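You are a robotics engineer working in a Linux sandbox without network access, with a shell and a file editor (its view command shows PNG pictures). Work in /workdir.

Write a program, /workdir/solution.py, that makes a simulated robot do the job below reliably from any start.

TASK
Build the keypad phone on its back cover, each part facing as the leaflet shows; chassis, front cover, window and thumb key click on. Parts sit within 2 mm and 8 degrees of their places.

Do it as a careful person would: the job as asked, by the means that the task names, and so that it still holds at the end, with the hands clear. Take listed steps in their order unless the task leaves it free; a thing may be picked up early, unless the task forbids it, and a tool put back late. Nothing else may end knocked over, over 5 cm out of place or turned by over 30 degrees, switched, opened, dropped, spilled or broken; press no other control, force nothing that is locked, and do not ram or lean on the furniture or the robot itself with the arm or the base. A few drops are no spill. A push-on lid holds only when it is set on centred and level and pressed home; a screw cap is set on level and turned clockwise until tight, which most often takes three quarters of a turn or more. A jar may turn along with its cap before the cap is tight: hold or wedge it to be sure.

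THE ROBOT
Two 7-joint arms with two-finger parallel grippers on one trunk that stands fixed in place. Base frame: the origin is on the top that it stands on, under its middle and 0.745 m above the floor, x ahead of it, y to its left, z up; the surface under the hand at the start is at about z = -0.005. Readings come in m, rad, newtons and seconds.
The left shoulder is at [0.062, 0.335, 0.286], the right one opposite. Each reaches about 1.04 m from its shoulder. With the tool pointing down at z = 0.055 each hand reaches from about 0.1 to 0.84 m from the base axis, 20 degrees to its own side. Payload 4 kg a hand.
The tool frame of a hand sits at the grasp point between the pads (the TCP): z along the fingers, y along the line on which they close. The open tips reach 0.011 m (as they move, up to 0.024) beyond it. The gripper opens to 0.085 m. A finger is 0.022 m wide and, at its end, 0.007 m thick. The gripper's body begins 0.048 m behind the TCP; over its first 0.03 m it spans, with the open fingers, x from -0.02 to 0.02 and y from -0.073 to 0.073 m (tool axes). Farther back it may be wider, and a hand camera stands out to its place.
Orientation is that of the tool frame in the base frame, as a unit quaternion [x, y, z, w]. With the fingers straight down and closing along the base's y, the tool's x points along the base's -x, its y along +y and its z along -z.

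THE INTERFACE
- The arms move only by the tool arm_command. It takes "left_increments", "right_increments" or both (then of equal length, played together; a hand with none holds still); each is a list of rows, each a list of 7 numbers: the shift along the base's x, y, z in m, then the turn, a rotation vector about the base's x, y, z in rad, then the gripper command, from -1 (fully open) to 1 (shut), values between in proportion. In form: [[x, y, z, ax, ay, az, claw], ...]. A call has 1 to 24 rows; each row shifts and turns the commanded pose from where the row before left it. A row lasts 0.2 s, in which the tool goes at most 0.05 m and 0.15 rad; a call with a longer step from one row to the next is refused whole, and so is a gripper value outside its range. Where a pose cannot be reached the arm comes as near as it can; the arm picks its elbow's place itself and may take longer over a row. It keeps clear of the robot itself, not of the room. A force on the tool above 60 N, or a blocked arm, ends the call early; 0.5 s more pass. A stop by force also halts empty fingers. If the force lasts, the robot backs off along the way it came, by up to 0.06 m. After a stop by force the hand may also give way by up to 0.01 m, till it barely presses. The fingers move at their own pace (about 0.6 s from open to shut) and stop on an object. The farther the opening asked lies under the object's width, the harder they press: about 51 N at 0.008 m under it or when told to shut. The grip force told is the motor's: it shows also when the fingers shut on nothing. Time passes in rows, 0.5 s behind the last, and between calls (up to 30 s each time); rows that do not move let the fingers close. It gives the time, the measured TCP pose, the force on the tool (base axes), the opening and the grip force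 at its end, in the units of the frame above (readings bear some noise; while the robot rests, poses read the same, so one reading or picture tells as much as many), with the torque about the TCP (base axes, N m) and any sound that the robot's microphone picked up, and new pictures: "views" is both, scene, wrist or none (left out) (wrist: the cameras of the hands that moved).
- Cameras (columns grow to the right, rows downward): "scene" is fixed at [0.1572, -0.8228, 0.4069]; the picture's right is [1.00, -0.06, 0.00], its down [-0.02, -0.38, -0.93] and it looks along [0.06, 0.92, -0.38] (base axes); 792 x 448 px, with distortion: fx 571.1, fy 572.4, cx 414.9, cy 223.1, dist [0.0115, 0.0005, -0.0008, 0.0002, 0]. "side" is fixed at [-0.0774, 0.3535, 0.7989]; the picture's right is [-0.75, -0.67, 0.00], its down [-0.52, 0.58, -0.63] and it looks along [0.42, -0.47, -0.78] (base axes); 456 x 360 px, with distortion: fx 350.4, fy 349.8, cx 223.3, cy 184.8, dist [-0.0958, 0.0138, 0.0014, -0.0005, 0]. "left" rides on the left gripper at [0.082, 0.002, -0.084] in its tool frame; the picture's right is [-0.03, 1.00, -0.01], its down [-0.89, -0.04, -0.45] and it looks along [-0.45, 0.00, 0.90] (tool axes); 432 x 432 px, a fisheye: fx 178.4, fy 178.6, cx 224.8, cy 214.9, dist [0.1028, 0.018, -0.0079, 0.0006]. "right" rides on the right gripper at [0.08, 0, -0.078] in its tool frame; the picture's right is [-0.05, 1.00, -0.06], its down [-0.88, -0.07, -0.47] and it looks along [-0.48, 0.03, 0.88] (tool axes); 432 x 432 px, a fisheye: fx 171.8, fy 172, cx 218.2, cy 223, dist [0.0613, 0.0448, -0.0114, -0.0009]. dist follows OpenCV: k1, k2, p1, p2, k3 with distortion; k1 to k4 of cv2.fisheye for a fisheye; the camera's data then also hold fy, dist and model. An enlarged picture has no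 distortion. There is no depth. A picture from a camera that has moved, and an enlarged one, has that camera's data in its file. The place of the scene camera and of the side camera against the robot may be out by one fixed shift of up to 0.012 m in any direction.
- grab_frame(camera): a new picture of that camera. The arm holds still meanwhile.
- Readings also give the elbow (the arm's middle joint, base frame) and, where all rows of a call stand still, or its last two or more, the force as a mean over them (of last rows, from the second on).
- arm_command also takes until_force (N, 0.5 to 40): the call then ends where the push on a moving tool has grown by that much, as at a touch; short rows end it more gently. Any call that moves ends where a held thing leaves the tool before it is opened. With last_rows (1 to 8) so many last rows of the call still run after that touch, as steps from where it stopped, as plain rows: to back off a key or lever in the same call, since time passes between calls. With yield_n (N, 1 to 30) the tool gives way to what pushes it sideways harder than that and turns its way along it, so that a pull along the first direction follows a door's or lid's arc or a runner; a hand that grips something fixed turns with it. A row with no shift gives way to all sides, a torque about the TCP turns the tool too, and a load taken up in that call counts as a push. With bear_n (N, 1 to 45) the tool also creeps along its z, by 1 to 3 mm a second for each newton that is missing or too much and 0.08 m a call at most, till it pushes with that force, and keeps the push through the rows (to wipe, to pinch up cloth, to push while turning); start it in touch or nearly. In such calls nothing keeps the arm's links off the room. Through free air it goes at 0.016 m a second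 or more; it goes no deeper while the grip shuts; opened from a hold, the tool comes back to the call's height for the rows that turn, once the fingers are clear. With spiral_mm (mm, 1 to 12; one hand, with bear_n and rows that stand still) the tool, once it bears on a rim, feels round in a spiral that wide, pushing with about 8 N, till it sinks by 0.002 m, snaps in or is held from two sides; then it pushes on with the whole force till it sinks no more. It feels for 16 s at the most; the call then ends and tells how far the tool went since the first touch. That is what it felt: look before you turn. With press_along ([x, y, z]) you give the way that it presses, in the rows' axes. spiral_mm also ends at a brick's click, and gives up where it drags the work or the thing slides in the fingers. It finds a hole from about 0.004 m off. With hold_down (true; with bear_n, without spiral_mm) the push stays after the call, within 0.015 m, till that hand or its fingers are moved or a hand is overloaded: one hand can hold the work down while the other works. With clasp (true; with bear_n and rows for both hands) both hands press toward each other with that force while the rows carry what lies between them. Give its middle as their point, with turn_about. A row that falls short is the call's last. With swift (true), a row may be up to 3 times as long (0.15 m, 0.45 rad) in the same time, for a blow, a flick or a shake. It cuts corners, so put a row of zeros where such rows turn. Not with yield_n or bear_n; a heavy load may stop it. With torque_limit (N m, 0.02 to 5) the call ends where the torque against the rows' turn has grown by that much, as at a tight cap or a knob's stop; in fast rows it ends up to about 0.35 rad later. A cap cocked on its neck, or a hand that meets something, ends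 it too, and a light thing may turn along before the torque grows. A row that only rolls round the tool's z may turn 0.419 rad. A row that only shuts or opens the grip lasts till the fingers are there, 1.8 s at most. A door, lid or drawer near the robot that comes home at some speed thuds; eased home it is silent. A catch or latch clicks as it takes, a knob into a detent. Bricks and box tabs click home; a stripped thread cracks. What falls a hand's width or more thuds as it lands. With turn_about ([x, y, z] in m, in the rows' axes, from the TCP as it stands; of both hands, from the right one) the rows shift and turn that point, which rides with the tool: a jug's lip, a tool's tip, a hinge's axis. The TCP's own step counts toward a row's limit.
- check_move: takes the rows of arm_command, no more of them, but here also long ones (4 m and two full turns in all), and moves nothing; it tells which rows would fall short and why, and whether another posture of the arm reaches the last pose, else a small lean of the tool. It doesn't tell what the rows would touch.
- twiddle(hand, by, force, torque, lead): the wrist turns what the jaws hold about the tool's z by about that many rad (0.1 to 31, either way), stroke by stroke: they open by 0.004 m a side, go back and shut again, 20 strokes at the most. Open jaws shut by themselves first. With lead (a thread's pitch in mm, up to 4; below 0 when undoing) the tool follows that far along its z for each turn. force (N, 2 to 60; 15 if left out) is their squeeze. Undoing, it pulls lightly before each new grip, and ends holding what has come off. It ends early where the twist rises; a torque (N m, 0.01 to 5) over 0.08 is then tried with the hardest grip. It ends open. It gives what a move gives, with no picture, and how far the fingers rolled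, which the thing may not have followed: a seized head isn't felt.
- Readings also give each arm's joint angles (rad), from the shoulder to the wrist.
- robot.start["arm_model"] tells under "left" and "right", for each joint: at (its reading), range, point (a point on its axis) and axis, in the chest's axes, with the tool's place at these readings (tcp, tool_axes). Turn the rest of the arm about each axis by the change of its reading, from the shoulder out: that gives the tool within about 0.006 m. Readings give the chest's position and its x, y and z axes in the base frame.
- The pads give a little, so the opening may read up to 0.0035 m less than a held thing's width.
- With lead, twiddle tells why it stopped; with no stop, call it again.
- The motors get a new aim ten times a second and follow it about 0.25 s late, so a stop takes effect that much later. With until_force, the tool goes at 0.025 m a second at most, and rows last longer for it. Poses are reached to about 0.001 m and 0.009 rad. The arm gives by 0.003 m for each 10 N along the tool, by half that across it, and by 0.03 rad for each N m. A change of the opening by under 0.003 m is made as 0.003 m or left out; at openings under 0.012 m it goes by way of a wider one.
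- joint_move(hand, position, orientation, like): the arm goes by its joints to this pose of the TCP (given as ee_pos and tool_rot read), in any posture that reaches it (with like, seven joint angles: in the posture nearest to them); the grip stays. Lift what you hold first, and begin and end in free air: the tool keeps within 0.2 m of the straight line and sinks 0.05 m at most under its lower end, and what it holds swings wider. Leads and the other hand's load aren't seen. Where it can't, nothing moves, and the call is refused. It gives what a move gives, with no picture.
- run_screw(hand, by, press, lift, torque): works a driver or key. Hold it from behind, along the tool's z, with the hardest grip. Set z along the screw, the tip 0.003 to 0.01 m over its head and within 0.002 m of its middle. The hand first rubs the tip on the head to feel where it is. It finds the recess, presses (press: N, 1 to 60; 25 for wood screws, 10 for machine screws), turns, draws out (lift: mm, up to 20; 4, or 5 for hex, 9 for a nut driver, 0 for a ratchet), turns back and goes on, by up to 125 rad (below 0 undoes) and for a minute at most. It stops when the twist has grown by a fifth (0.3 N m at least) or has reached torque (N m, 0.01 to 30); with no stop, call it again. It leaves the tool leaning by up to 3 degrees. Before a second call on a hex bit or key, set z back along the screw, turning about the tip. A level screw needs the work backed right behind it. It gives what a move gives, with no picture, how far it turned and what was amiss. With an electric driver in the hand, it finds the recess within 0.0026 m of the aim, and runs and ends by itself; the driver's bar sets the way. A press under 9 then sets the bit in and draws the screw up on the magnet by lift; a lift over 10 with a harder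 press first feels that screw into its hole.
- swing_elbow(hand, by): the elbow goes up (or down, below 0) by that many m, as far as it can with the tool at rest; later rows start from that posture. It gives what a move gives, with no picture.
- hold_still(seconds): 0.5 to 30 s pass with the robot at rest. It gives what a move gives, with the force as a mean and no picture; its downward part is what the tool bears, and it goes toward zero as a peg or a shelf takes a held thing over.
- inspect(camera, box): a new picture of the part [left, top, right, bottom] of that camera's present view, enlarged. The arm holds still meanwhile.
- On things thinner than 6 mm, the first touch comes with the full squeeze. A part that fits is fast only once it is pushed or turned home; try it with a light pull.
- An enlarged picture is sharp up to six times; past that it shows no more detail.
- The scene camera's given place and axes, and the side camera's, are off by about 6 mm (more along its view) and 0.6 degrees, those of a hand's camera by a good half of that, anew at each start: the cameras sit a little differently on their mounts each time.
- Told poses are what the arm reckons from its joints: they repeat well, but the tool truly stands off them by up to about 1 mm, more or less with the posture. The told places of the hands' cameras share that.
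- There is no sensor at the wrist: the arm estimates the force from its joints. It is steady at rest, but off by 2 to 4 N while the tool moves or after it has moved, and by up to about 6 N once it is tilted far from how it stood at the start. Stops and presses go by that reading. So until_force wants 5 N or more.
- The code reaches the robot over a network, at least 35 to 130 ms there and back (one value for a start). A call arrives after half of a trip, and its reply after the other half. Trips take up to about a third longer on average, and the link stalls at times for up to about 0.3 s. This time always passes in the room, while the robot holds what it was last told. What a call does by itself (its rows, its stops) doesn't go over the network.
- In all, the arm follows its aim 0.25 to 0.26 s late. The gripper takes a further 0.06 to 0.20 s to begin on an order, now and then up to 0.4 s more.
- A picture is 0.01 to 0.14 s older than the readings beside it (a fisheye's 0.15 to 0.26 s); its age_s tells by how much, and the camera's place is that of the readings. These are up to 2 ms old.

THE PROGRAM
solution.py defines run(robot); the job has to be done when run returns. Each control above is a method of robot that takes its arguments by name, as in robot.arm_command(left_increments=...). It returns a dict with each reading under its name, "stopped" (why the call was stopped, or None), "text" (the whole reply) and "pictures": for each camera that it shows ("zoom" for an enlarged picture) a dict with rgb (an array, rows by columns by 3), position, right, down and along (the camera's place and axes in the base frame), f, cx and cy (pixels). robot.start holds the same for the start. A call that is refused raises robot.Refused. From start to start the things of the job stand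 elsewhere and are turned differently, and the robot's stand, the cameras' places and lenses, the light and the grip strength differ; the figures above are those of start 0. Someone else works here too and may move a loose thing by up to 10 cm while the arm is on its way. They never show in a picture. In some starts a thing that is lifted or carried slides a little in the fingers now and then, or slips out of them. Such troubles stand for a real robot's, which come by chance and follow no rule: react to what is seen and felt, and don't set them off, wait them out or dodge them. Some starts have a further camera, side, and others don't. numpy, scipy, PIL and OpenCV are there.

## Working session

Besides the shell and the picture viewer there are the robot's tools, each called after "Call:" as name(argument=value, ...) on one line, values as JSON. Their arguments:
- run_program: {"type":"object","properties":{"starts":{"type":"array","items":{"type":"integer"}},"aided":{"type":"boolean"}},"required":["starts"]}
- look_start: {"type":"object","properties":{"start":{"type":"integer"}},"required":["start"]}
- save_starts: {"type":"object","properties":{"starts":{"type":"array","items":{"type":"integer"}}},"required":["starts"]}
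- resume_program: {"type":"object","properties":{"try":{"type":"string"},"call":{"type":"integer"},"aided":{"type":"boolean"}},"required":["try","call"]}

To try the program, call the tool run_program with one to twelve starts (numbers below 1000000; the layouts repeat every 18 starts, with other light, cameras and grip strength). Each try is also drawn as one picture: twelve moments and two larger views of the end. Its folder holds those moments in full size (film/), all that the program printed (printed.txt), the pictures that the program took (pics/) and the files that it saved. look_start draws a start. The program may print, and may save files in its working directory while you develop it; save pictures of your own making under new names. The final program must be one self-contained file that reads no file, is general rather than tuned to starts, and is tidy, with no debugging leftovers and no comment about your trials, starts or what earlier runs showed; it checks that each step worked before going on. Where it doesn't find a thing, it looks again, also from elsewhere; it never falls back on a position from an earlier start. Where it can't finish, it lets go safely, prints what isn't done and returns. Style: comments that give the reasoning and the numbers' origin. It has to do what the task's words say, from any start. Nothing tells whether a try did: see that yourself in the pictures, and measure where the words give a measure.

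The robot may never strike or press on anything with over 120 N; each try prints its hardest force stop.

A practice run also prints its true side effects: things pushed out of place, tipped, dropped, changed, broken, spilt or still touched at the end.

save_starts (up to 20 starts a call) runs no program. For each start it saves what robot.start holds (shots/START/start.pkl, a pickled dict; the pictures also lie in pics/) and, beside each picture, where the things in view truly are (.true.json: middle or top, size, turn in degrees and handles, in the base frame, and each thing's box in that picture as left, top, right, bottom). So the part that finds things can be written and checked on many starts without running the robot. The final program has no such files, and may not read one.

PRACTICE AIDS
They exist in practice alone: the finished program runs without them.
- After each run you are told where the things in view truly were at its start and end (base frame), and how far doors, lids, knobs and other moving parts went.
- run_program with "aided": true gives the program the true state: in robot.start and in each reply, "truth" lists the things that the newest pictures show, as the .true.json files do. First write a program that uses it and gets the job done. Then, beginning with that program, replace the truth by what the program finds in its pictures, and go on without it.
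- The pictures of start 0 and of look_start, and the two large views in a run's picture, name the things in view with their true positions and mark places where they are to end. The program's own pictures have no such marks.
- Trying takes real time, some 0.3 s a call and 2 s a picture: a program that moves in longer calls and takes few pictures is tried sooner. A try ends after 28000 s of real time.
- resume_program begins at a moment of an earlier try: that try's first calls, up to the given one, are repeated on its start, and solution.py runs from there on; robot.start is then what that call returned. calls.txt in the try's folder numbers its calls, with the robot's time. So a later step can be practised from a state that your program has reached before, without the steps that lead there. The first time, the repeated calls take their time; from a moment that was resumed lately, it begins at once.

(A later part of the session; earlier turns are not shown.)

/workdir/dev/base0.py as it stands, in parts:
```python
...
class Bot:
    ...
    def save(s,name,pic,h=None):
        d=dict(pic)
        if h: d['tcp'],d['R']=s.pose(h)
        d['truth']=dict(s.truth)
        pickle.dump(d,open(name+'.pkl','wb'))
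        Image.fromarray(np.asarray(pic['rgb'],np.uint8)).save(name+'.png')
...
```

Call:
run_program(starts=[0], aided=true)

```text
start 0: the program ran to its end; ended at 25 s after 33 calls; force stops 0; side effects: none; picture: runs/002_start0/film.png
truly, at the start (base frame, m): phone battery middle [0.357, 0.039, 0.01], turned -106.0 degrees; loudspeaker middle [0.342, 0.109, 0.009], turned -95.0 degrees; camera module middle [0.346, 0.167, 0.009], turned -94.0 degrees; buzzer motor middle [0.29, -0.174, 0.002], turned -114.0 degrees; earpiece middle [0.304, -0.143, 0.002], turned -92.0 degrees; main board middle [0.205, -0.177, 0.008], turned -84.0 degrees; screen module middle [0.159, -0.251, 0.008], turned -90.0 degrees; keypad middle [0.257, -0.247, 0.011], turned -81.0 degrees; chassis middle [0.23, 0.051, 0.006], turned -109.0 degrees; front cover middle [0.248, 0.179, 0.004], turned -137.0 degrees; screen window middle [0.159, -0.323, 0.007], turned -104.0 degrees; thumb key middle [0.261, -0.306, 0.001], turned -5.0 degrees; keypad phone leaflet middle [0.482, -0.152, 0.12], turned -94.0 degrees; back cover middle [0.24, -0.067, 0.002], turned -94.0 degrees
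truly, at the end (base frame, m): phone battery middle [0.357, 0.039, 0.01], turned -106.0 degrees; loudspeaker middle [0.342, 0.109, 0.009], turned -95.0 degrees; camera module middle [0.346, 0.167, 0.009], turned -94.0 degrees; buzzer motor middle [0.29, -0.174, 0.002], turned -114.0 degrees; earpiece middle [0.304, -0.143, 0.002], turned -92.0 degrees; main board middle [0.205, -0.177, 0.008], turned -84.0 degrees; screen module middle [0.159, -0.251, 0.008], turned -90.0 degrees; keypad middle [0.257, -0.247, 0.011], turned -81.0 degrees; chassis middle [0.23, 0.051, 0.006], turned -109.0 degrees; front cover middle [0.248, 0.179, 0.004], turned -137.0 degrees; screen window middle [0.159, -0.323, 0.007], turned -104.0 degrees; thumb key middle [0.261, -0.306, 0.001], turned -5.0 degrees; green round plug middle [0.281, 0.373, 0.0], turned 176.0 degrees; blue small plug middle [0.186, 0.365, -0.001], turned 123.0 degrees; back cover middle [0.24, -0.067, 0.002], turned -94.0 degrees; yellow round plug middle [0.259, 0.465, 0.0], turned 176.0 degrees
.2539, 0.6302]
right_ee_pos: [0.3118, -0.1521, 0.2988]
right_tool_rot: [0.001, 0.989, 0.001, 0.148]
right_ft_force: [0.2, -2.3, 0.5]
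right_wrist_torque: [0.53, -0.16, 0.21]
right_finger_gap: 0.0853
right_grip_force: 0.0
right_joint angles: [-1.026, 0.258, -2.065, 2.03, 0.536, 1.134, 1.897]
right_elbow: [0.0999, -0.4249, 0.6941]
right joints allow a turn about the tool's z of: [5.236, -2.094]
chest position: [-0.0001, -0.0001, 0.2858]
chest axes: [[1.0, 0.0, 0.0], [0.0, 1.0, 0.0], [0.0, 0.0, 1.0]]
{'stopped': None, 'time_s': 1.7, 'left_ee_pos': [0.5392, 0.0628, 0.338], 'left_tool_rot': [0.001, 1.0, 0.001, 0.0], 'left_ft_force': [-0.1, 0.1, 0.1], 'left_wrist_torque': [0.0, -0.02, 0.0], 'left_finger_gap': 0.0853, 'left_grip_force': 0.0, 'left_joint angles': [0.344, 0.62, -0.367, 0.929, 0.211, 1.623, 2.51], 'left_elbow': [0.2898, 0.2539, 0.6302], 'right_ee_pos': [0.3118, -0.1521, 0.2988], 'right_tool_rot': [0.001, 0.989, 0.001, 0.148], 'right_ft_force': [0.2, -2.3, 0.5], 'right_wrist_torque': [0.53, -0.16, 0.21], 'right_finger_gap': 0.0853, 'right_grip_force': 0.0, 'right_joint angles': [-1.026, 0.258, -2.065, 2.03, 0.536, 1.134, 1.897], 'right_elbow': [0.0999, -0.4249, 0.6941], "right joints allow a turn about the tool's z of": [5.236, -2.094], 'chest position': [-0.0001, -0.0001, 0.2858], 'chest axes': [[1.0, 0.0, 0.0], [0.0, 1.0, 0.0], [0.0, 0.0, 1.0]]}
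1.14 times; it has an f, cx and cy of its own {'position': array([ 0.2117, -0.1521,  0.3515]), 'right': array([0.0354, 0.9969, 0.0704]), 'down': array([ 0.7001, -0.075 ,  0.71  ]), 'along': array([ 0.7131,  0.0242, -0.7007]), 'f': 196.3, 'cx': 225.6, 'cy': 188.8, 'age_s': 0.187, 'rgb': (432, 432, 3)} ['stopped', 'text', '1.14 times; it has an f, cx and cy of its own', 'truth', 'pictures']
screen window 32.608333333333334 (432, 432, 3) 770.6 536.4 726.6
thumb key 30 (432, 432, 3) 1121.5 281.5 569.2
keypad 31.091666666666672 (432, 432, 3) 1089.6 272.8 553.0
screen module 31.091666666666672 (432, 432, 3) 795.9 302.2 853.3
main board 71.28333333333335 (432, 432, 3) 431.7 244.7 366.6
buzzer motor 30 (432, 432, 3) 1119.5 274.0 575.6
earpiece 30 (432, 432, 3) 1171.8 260.8 466.0
back cover 91.75833333333333 (432, 432, 3) 305.5 240.1 347.4
chassis 91.75833333333333 (432, 432, 3) 307.6 237.2 342.4
phone battery 41.70833333333334 (432, 432, 3) 840.0 232.8 116.3
loudspeaker 30 (432, 432, 3) 1210.9 246.7 171.8
camera module 30 (432, 432, 3) 1210.9 246.7 157.3
front cover 91.75833333333333 (432, 432, 3) 305.5 238.5 342.0
```

```bash
cd /workdir; ls runs runs/002_start0 runs/002_start0/film; head -c 2500 runs/002_start0/printed.txt | tail -c 400; grep -n "arm_command" runs/002_start0/printed.txt | cut -c1-400
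cat > dev/mont.py <<'E'
import sys
from PIL import Image, ImageDraw
import os
out=sys.argv[1]; cols=int(sys.argv[2]); sc=float(sys.argv[3]); fs=sys.argv[4:]
ims=[Image.open(f).convert('RGB') for f in fs]
ims=[i.resize((int(i.width*sc),int(i.height*sc)),Image.LANCZOS) for i in ims]
W=max(i.width for i in ims);H=max(i.height for i in ims)
M=Image.new('RGB',(W*cols,H*((len(ims)+cols-1)//cols)))
for k,(i,f) in enumerate(zip(ims,fs)):
    ImageDraw.Draw(i).text((2,2),os.path.basename(f),fill=(255,255,0)); M.paste(i,(k%cols*W,k//cols*H))
M.save(out)
E
python3 dev/mont.py /tmp/m.png 3 1.2 runs/002_start0/leaf*.png; python3 dev/mont.py /tmp/m2.png 4 1 runs/002_start0/z_*.png
```

```text
runs:
002_start0

runs/002_start0:
calls.txt
film
film.png
leaf.pkl
leaf.png
leaf0.pkl
leaf0.png
leaf1.pkl
leaf1.png
leaf2.pkl
leaf2.png
leaf3.pkl
leaf3.png
leaf4.pkl
leaf4.png
pics
printed.txt
solution.py
w_back_cover.pkl
w_back_cover.png
w_buzzer_motor.pkl
w_buzzer_motor.png
w_camera_module.pkl
w_camera_module.png
w_chassis.pkl
w_chassis.png
w_earpiece.pkl
w_earpiece.png
w_front_cover.pkl
w_front_cover.png
w_keypad.pkl
w_keypad.png
w_loudspeaker.pkl
w_loudspeaker.png
w_main_board.pkl
w_main_board.png
w_phone_battery.pkl
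w_phone_battery.png
w_screen_module.pkl
w_screen_module.png
w_screen_window.pkl
w_screen_window.png
w_thumb_key.pkl
w_thumb_key.png
z_back_cover.pkl
z_back_cover.png
z_buzzer_motor.pkl
z_buzzer_motor.png
z_camera_module.pkl
z_camera_module.png
z_chassis.pkl
z_chassis.png
z_earpiece.pkl
z_earpiece.png
z_front_cover.pkl
z_front_cover.png
z_keypad.pkl
z_keypad.png
z_loudspeaker.pkl
z_loudspeaker.png
z_main_board.pkl
z_main_board.png
z_phone_battery.pkl
z_phone_battery.png
z_screen_module.pkl
z_screen_module.png
z_screen_window.pkl
z_screen_window.png
z_thumb_key.pkl
z_thumb_key.png

runs/002_start0/film:
00_0s.png
01_0s.png
02_7s.png
03_7s.png
04_13s.png
05_13s.png
06_18s.png
07_18s.png
08_23s.png
09_23s.png
10_25s.png
11_25s.png
ft_tool_rot: [0.001, 1.0, 0.001, 0.0]
left_ft_force: [-0.1, 0.1, 0.1]
left_wrist_torque: [0.0, -0.02, 0.0]
left_finger_gap: 0.0853
left_grip_force: 0.0
left_joint angles: [0.344, 0.62, -0.367, 0.929, 0.211, 1.623, 2.51]
left_elbow: [0.2898, 0.2539, 0.6302]
right_ee_pos: [0.3118, -0.1521, 0.2988]
right_tool_rot: [0.001, 0.989, 0.001, 0.148]
right_ft_force: [0.2, -2.3, 0.5]
right_wrist_torque: [0.53
```

View /tmp/m.png

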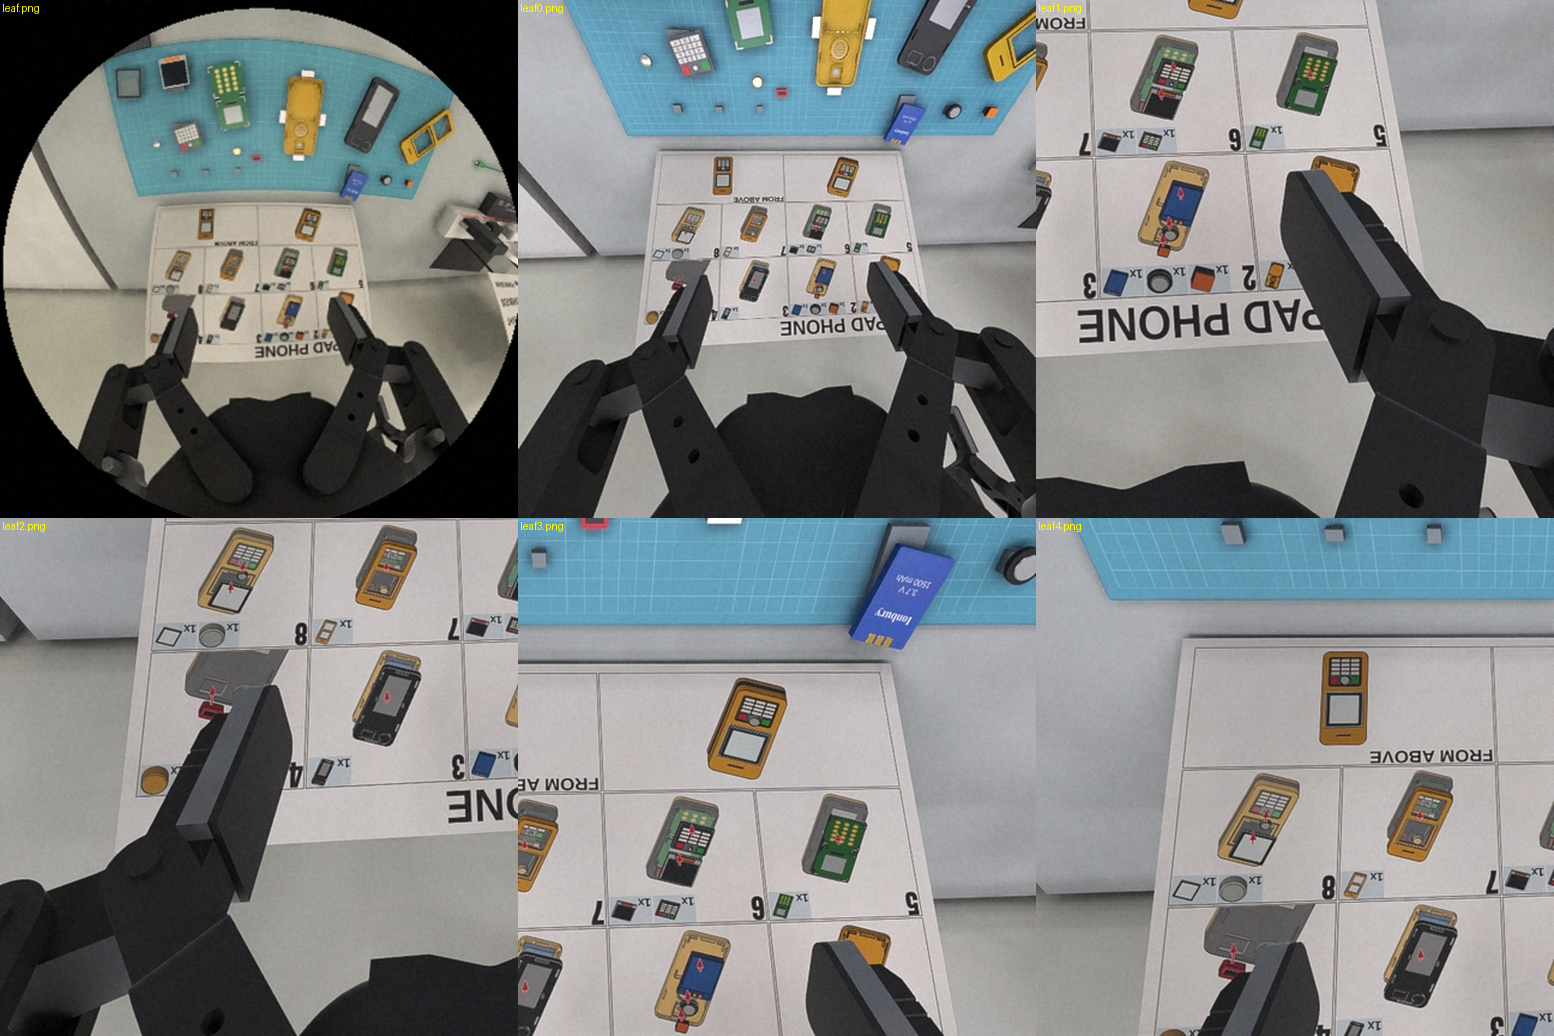

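View /tmp/m2.png

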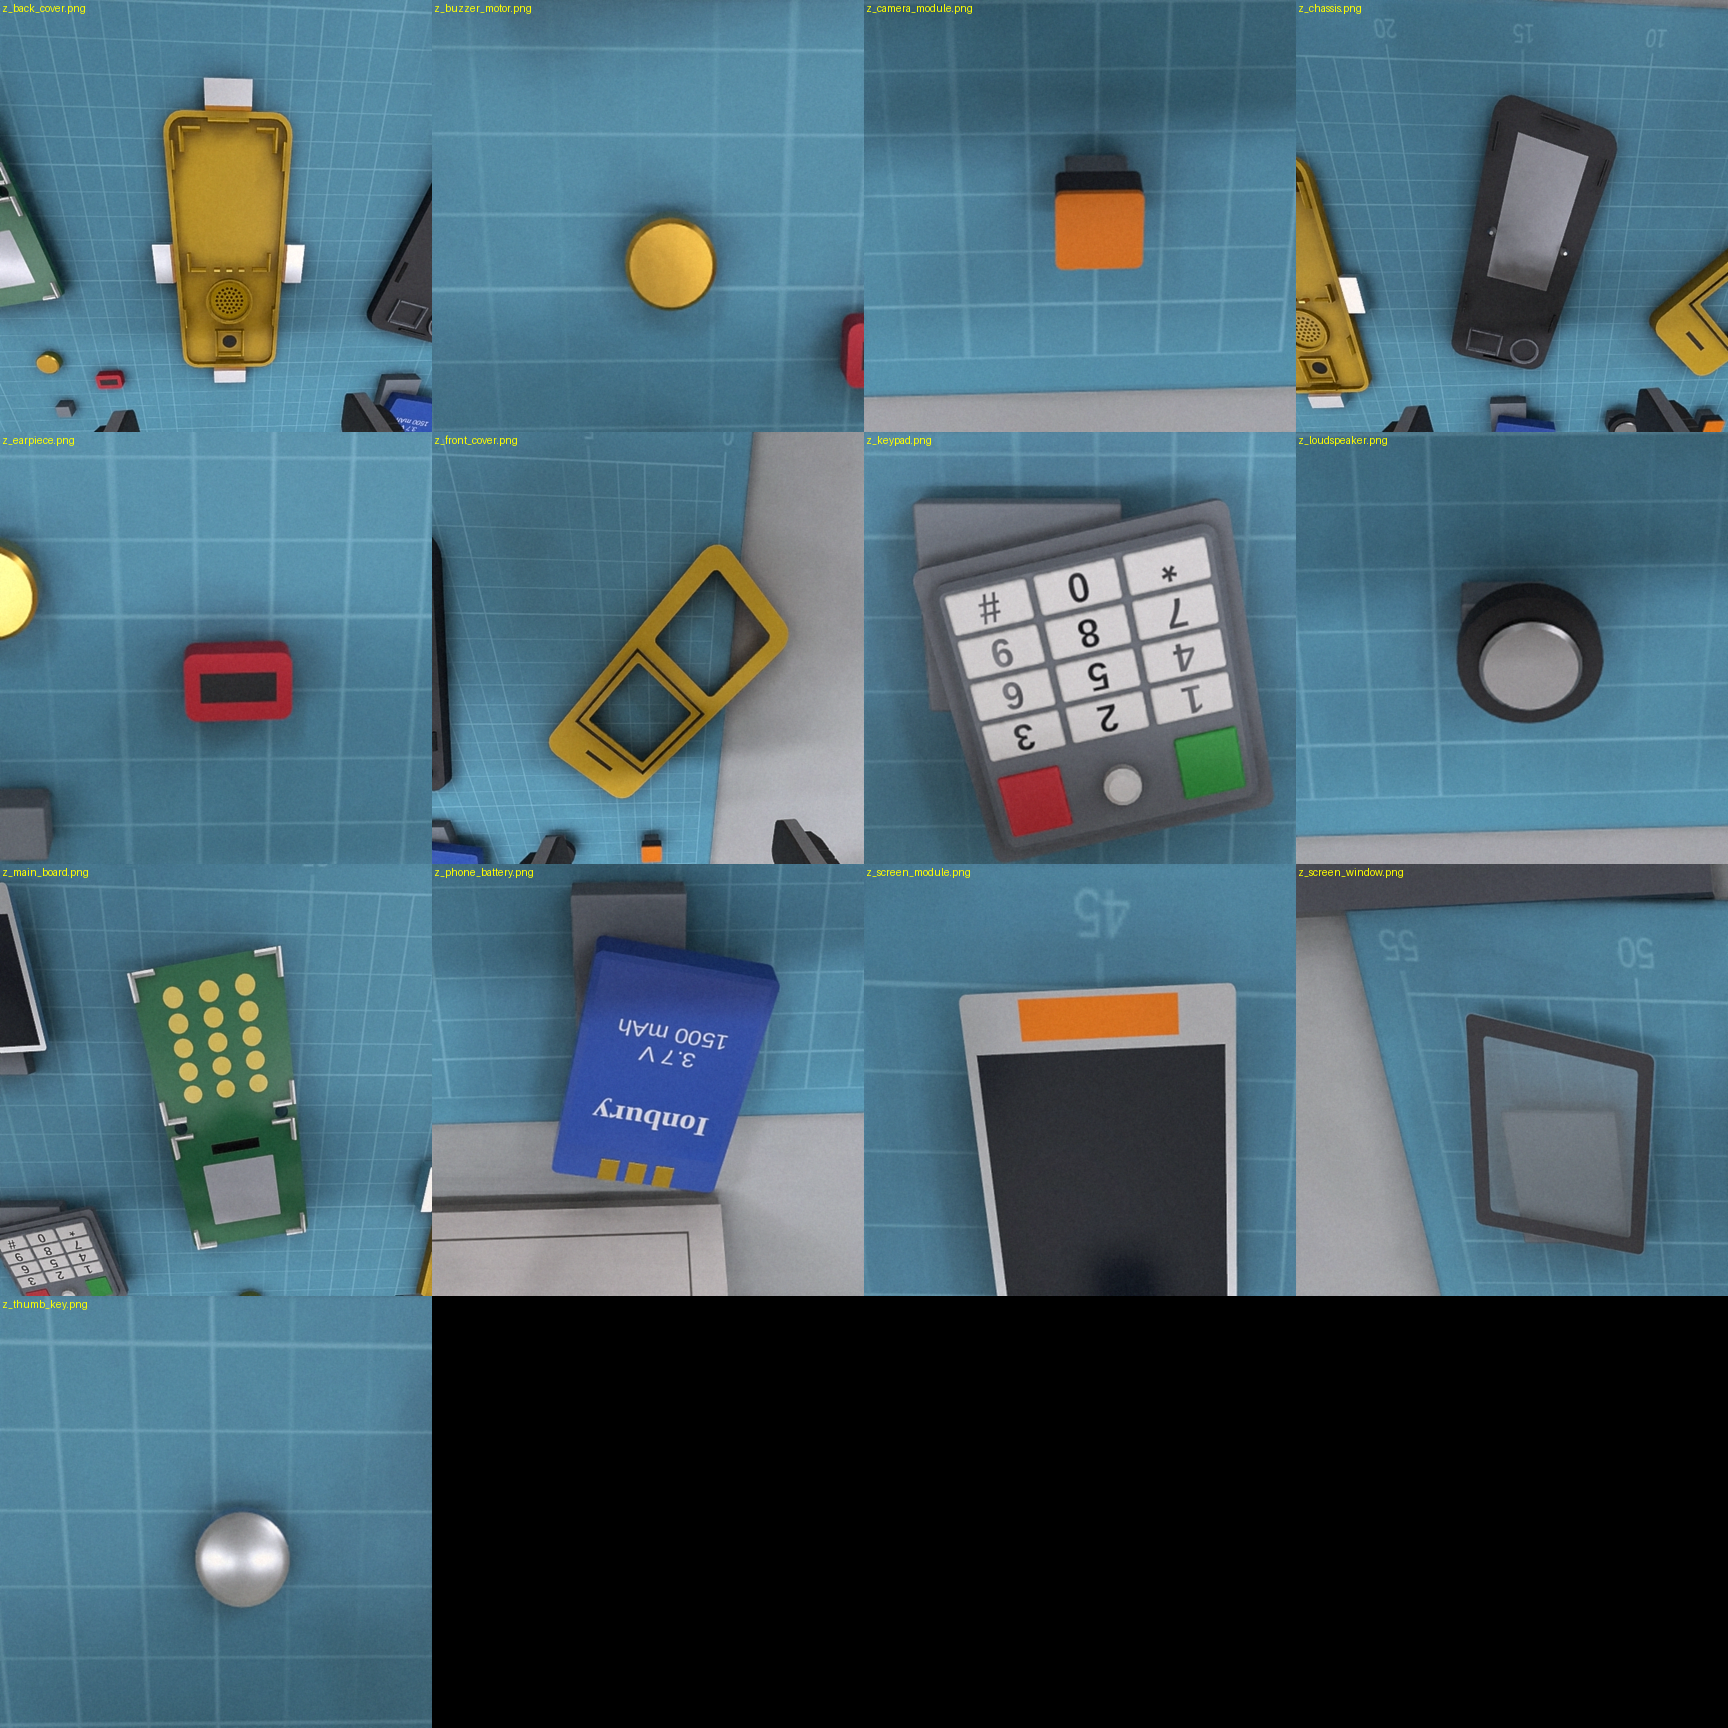

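Call:
save_starts(starts=[18,19,20,21,22,23,24,25,26,27,28,29,30,31,32,33,34,35,36,37])

```text
shots/18: start.pkl, pics/000_scene.true.json, pics/000_right.true.json, pics/000_left.true.json, pics/000_side.true.json
shots/19: start.pkl, pics/000_scene.true.json, pics/000_right.true.json, pics/000_left.true.json, pics/000_side.true.json
shots/20: start.pkl, pics/000_scene.true.json, pics/000_right.true.json, pics/000_left.true.json, pics/000_side.true.json
shots/21: start.pkl, pics/000_scene.true.json, pics/000_right.true.json, pics/000_left.true.json, pics/000_side.true.json
shots/22: start.pkl, pics/000_scene.true.json, pics/000_right.true.json, pics/000_left.true.json, pics/000_side.true.json
shots/23: start.pkl, pics/000_scene.true.json, pics/000_right.true.json, pics/000_left.true.json, pics/000_side.true.json
shots/24: start.pkl, pics/000_scene.true.json, pics/000_right.true.json, pics/000_left.true.json, pics/000_side.true.json
shots/25: start.pkl, pics/000_scene.true.json, pics/000_right.true.json, pics/000_left.true.json, pics/000_side.true.json
shots/26: start.pkl, pics/000_scene.true.json, pics/000_right.true.json, pics/000_left.true.json, pics/000_side.true.json
shots/27: start.pkl, pics/000_scene.true.json, pics/000_right.true.json, pics/000_left.true.json, pics/000_side.true.json
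shots/28: start.pkl, pics/000_scene.true.json, pics/000_right.true.json, pics/000_left.true.json, pics/000_side.true.json
shots/29: start.pkl, pics/000_scene.true.json, pics/000_right.true.json, pics/000_left.true.json, pics/000_side.true.json
shots/30: start.pkl, pics/000_scene.true.json, pics/000_right.true.json, pics/000_left.true.json, pics/000_side.true.json
shots/31: start.pkl, pics/000_scene.true.json, pics/000_right.true.json, pics/000_left.true.json, pics/000_side.true.json
shots/32: start.pkl, pics/000_scene.true.json, pics/000_right.true.json, pics/000_left.true.json, pics/000_side.true.json
shots/33: start.pkl, pics/000_scene.true.json, pics/000_right.true.json, pics/000_left.true.json, pics/000_side.true.json
shots/34: start.pkl, pics/000_scene.true.json, pics/000_right.true.json, pics/000_left.true.json, pics/000_side.true.json
shots/35: start.pkl, pics/000_scene.true.json, pics/000_right.true.json, pics/000_left.true.json, pics/000_side.true.json
shots/36: start.pkl, pics/000_scene.true.json, pics/000_right.true.json, pics/000_left.true.json, pics/000_side.true.json
shots/37: start.pkl, pics/000_scene.true.json, pics/000_right.true.json, pics/000_left.true.json, pics/000_side.true.json
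```

Call:
save_starts(starts=[38,39,40,41,42,43,44,45,46,47,48,49,50,51,52,53,54,55,56,57])

```text
shots/38: start.pkl, pics/000_scene.true.json, pics/000_right.true.json, pics/000_left.true.json, pics/000_side.true.json
shots/39: start.pkl, pics/000_scene.true.json, pics/000_right.true.json, pics/000_left.true.json, pics/000_side.true.json
shots/40: start.pkl, pics/000_scene.true.json, pics/000_right.true.json, pics/000_left.true.json, pics/000_side.true.json
shots/41: start.pkl, pics/000_scene.true.json, pics/000_right.true.json, pics/000_left.true.json, pics/000_side.true.json
shots/42: start.pkl, pics/000_scene.true.json, pics/000_right.true.json, pics/000_left.true.json, pics/000_side.true.json
shots/43: start.pkl, pics/000_scene.true.json, pics/000_right.true.json, pics/000_left.true.json, pics/000_side.true.json
shots/44: start.pkl, pics/000_scene.true.json, pics/000_right.true.json, pics/000_left.true.json, pics/000_side.true.json
shots/45: start.pkl, pics/000_scene.true.json, pics/000_right.true.json, pics/000_left.true.json, pics/000_side.true.json
shots/46: start.pkl, pics/000_scene.true.json, pics/000_right.true.json, pics/000_left.true.json, pics/000_side.true.json
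shots/47: start.pkl, pics/000_scene.true.json, pics/000_right.true.json, pics/000_left.true.json, pics/000_side.true.json
shots/48: start.pkl, pics/000_scene.true.json, pics/000_right.true.json, pics/000_left.true.json, pics/000_side.true.json
shots/49: start.pkl, pics/000_scene.true.json, pics/000_right.true.json, pics/000_left.true.json, pics/000_side.true.json
shots/50: start.pkl, pics/000_scene.true.json, pics/000_right.true.json, pics/000_left.true.json, pics/000_side.true.json
shots/51: start.pkl, pics/000_scene.true.json, pics/000_right.true.json, pics/000_left.true.json, pics/000_side.true.json
shots/52: start.pkl, pics/000_scene.true.json, pics/000_right.true.json, pics/000_left.true.json, pics/000_side.true.json
shots/53: start.pkl, pics/000_scene.true.json, pics/000_right.true.json, pics/000_left.true.json, pics/000_side.true.json
shots/54: start.pkl, pics/000_scene.true.json, pics/000_right.true.json, pics/000_left.true.json, pics/000_side.true.json
shots/55: start.pkl, pics/000_scene.true.json, pics/000_right.true.json, pics/000_left.true.json, pics/000_side.true.json
shots/56: start.pkl, pics/000_scene.true.json, pics/000_right.true.json, pics/000_left.true.json, pics/000_side.true.json
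shots/57: start.pkl, pics/000_scene.true.json, pics/000_right.true.json, pics/000_left.true.json, pics/000_side.true.json
```

```bash
cd /workdir && cat > dev/stat.py <<'E'
import json,pickle,glob,os,numpy as np
S=sorted(int(x) for x in os.listdir('shots'))
names=['phone battery','loudspeaker','camera module','chassis','buzzer motor','earpiece','main board','screen module','keypad','front cover','screen window','thumb key']
for s in sorted(S,key=lambda s:(s%18,s)):
    T={}
    for f in glob.glob(f'shots/{s}/pics/*.true.json'):
        for t in json.load(open(f))['things']: T[t['name']]=t
    b=T['back cover'];L=T['keypad phone leaflet']
    print(s%18,s,b['centre'],b['yaw'],b['size'][1],'L',L['centre'][:2],[(n,T[n]['tilt']) for n in names if n in T and T[n]['tilt']>1],[n for n in names if n not in T], 'ch',T['chassis']['centre'][:2],T['chassis']['yaw'])
E
mv dev/stat.py dev/stats_.py; python3 dev/stats_.py
```

```text
0 0 [0.24, -0.067, 0.002] -94.0 0.121 L [0.482, -0.152] [] [] ch [0.23, 0.051] -109.0
0 18 [0.24, -0.067, 0.002] -94.0 0.121 L [0.482, -0.152] [] [] ch [0.23, 0.051] -109.0
0 36 [0.24, -0.067, 0.002] -94.0 0.121 L [0.482, -0.152] [] [] ch [0.23, 0.051] -109.0
0 54 [0.24, -0.067, 0.002] -94.0 0.121 L [0.482, -0.152] [] [] ch [0.23, 0.051] -109.0
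1 1 [0.271, 0.069, 0.001] -90.0 0.12 L [0.523, -0.023] [] [] ch [0.237, 0.315] 100.0
1 19 [0.271, 0.069, 0.001] -90.0 0.12 L [0.523, -0.023] [] [] ch [0.237, 0.315] 100.0
1 37 [0.271, 0.069, 0.001] -90.0 0.12 L [0.523, -0.023] [] [] ch [0.237, 0.315] 100.0
1 55 [0.271, 0.069, 0.001] -90.0 0.12 L [0.523, -0.023] [] [] ch [0.237, 0.315] 100.0
2 2 [0.281, 0.013, 0.003] -96.0 0.114 L [0.521, -0.13] [('chassis', 2)] [] ch [0.254, 0.319] 127.0
2 20 [0.281, 0.013, 0.003] -96.0 0.114 L [0.521, -0.13] [('chassis', 2)] [] ch [0.254, 0.319] 127.0
2 38 [0.281, 0.013, 0.003] -96.0 0.114 L [0.521, -0.13] [('chassis', 2)] [] ch [0.254, 0.319] 127.0
2 56 [0.281, 0.013, 0.003] -96.0 0.114 L [0.521, -0.129] [('chassis', 2)] [] ch [0.254, 0.319] 127.0
3 3 [0.232, -0.046, 0.006] -93.0 0.117 L [0.52, -0.02] [('screen module', 20)] [] ch [0.204, 0.112] -114.0
3 21 [0.232, -0.046, 0.006] -93.0 0.117 L [0.52, -0.02] [('screen module', 20)] [] ch [0.204, 0.112] -114.0
3 39 [0.232, -0.046, 0.006] -93.0 0.117 L [0.52, -0.02] [('screen module', 20)] [] ch [0.204, 0.112] -114.0
3 57 [0.232, -0.046, 0.006] -93.0 0.117 L [0.52, -0.02] [('screen module', 20)] [] ch [0.204, 0.112] -114.0
4 4 [0.304, 0.038, 0.003] -84.0 0.123 L [0.548, 0.035] [] [] ch [0.24, 0.312] -104.0
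4 22 [0.304, 0.037, 0.003] -84.0 0.123 L [0.548, 0.035] [] [] ch [0.24, 0.312] -104.0
4 40 [0.304, 0.037, 0.003] -84.0 0.123 L [0.548, 0.035] [] [] ch [0.24, 0.312] -104.0
5 5 [0.264, 0.022, 0.003] -92.0 0.118 L [0.523, -0.091] [('screen module', 19)] [] ch [0.238, 0.245] 60.0
5 23 [0.264, 0.022, 0.003] -92.0 0.118 L [0.523, -0.091] [('screen module', 19)] [] ch [0.238, 0.245] 60.0
5 41 [0.264, 0.022, 0.003] -92.0 0.118 L [0.523, -0.091] [('screen module', 19)] [] ch [0.238, 0.245] 60.0
6 6 [0.289, 0.031, 0.002] -92.0 0.125 L [0.581, 0.047] [] [] ch [0.279, 0.17] -91.0
6 24 [0.289, 0.031, 0.002] -92.0 0.125 L [0.581, 0.047] [] [] ch [0.279, 0.17] -91.0
6 42 [0.289, 0.031, 0.002] -92.0 0.125 L [0.581, 0.047] [] [] ch [0.279, 0.17] -91.0
7 7 [0.302, 0.033, 0.003] -84.0 0.111 L [0.542, 0.07] [] [] ch [0.276, 0.105] -75.0
7 25 [0.302, 0.033, 0.003] -84.0 0.111 L [0.542, 0.069] [] [] ch [0.276, 0.105] -75.0
7 43 [0.302, 0.033, 0.003] -84.0 0.111 L [0.542, 0.07] [] [] ch [0.276, 0.105] -75.0
8 8 [0.328, -0.027, -0.001] -95.0 0.126 L [0.616, -0.085] [('loudspeaker', 29)] [] ch [0.328, 0.103] -91.0
8 26 [0.328, -0.027, -0.001] -95.0 0.126 L [0.616, -0.085] [('loudspeaker', 26)] [] ch [0.328, 0.103] -91.0Traceback (most recent call last):
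  File "/workdir/dev/stats_.py", line 8, in <module>
    b=T['back cover'];L=T['keypad phone leaflet']
      ~^^^^^^^^^^^^^^
KeyError: 'back cover'
```

```bash
cd /workdir && cat > dev/stats_.py <<'E'
import json,pickle,glob,os,numpy as np
import matplotlib
S=sorted(int(x) for x in os.listdir('shots'))
E
python3 -c "import matplotlib; print(matplotlib.__version__)"; pip list 2>/dev/null | head -50
cat > dev/layouts.py <<'E'
import json,pickle,glob,os,numpy as np,cv2
S=sorted(int(x) for x in os.listdir('shots'))
names=['back cover','phone battery','loudspeaker','camera module','chassis','buzzer motor','earpiece','main board','screen module','keypad','front cover','screen window','thumb key']
def truth(s):
    T={}
    for f in glob.glob(f'shots/{s}/pics/*.true.json'):
        for t in json.load(open(f))['things']: T[t['name']]=t
    return T
if __name__=='__main__':
  tiles=[]
  for l in range(18):
    Ts=[truth(s) for s in S if s%18==l]
    T={}
    for t in Ts: T.update(t)
    var={n:np.ptp([t[n]['centre'] for t in Ts if n in t],axis=0).max() for n in names}
    print(l,[(n,[t[n]['tilt'] for t in Ts if n in t]) for n in names if any(t[n]['tilt']>1 for t in Ts if n in t)],{n:round(float(v),3) for n,v in var.items() if v>0.0025},[('side' in pickle.load(open(f'shots/{s}/start.pkl','rb'))['pictures']) for s in S if s%18==l])
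    im=np.full((400,560,3),255,np.uint8); k=640
    px=lambda p:(int(280-(p[1]-0.02)*k),int(380-p[0]*k))
    for n,t in T.items():
        a=np.radians(t['yaw']); R=np.array([[np.cos(a),-np.sin(a)],[np.sin(a),np.cos(a)]])
        c=np.array(t['centre'][:2]); w,h=t['size'][:2]
        pts=np.array([px(c+R@[x*w/2,y*h/2]) for x,y in[(-1,-1),(1,-1),(1,1),(-1,1)]])
        cv2.polylines(im,[pts],True,(0,0,255) if t['tilt']>1 else (0,0,0)); cv2.line(im,px(c),px(c+R@[0,h/2]),(255,0,0))
        cv2.putText(im,n.replace('screen w','w').replace('phone ','')[:3],px(c),0,0.35,(0,130,0))
    for y in(.33,-.33): cv2.circle(im,px((.06,y)),int(.05*k),(0,0,0))
    cv2.circle(im,px((0,0)),3,(0,0,0)); cv2.putText(im,str(l),(5,20),0,.7,(0,0,0)); im[0]=0; im[:,0]=0
    tiles.append(im)
  cv2.imwrite('/tmp/m.png',np.vstack([np.hstack(tiles[i:i+3]) for i in range(0,18,3)]))
E
python3 dev/layouts.py
```

```text
0 [] {} [True, True, True, True]
1 [] {} [True, True, True, True]
2 [('chassis', [2, 2, 2, 2])] {} [True, True, True, True]
3 [('screen module', [20, 20, 20, 20])] {} [True, True, True, True]
4 [] {} [True, True, True]
5 [('screen module', [19, 19, 19])] {} [True, True, True]
6 [] {} [True, True, True]
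7 [] {} [True, True, True]
8 [('loudspeaker', [29, 26, 28])] {} [True, True, True]
9 [('earpiece', [90, 90, 90])] {'earpiece': 0.004} [True, True, True]
10 [] {} [True, True, True]
11 [] {} [True, True, True]
12 [('screen module', [17, 17, 17])] {} [True, True, True]
13 [('chassis', [3, 3, 3])] {} [True, True, True]
14 [('keypad', [15, 15, 15]), ('screen window', [18, 18, 18])] {} [True, True, True]
15 [] {} [True, True, True]
16 [('chassis', [3, 3, 3]), ('keypad', [20, 20, 20])] {} [True, True, True]
17 [('keypad', [17, 17, 17])] {} [True, True, True]Traceback (most recent call last):
  File "<string>", line 1, in <module>
    import matplotlib; print(matplotlib.__version__)
    ^^^^^^^^^^^^^^^^^
ModuleNotFoundError: No module named 'matplotlib'
```

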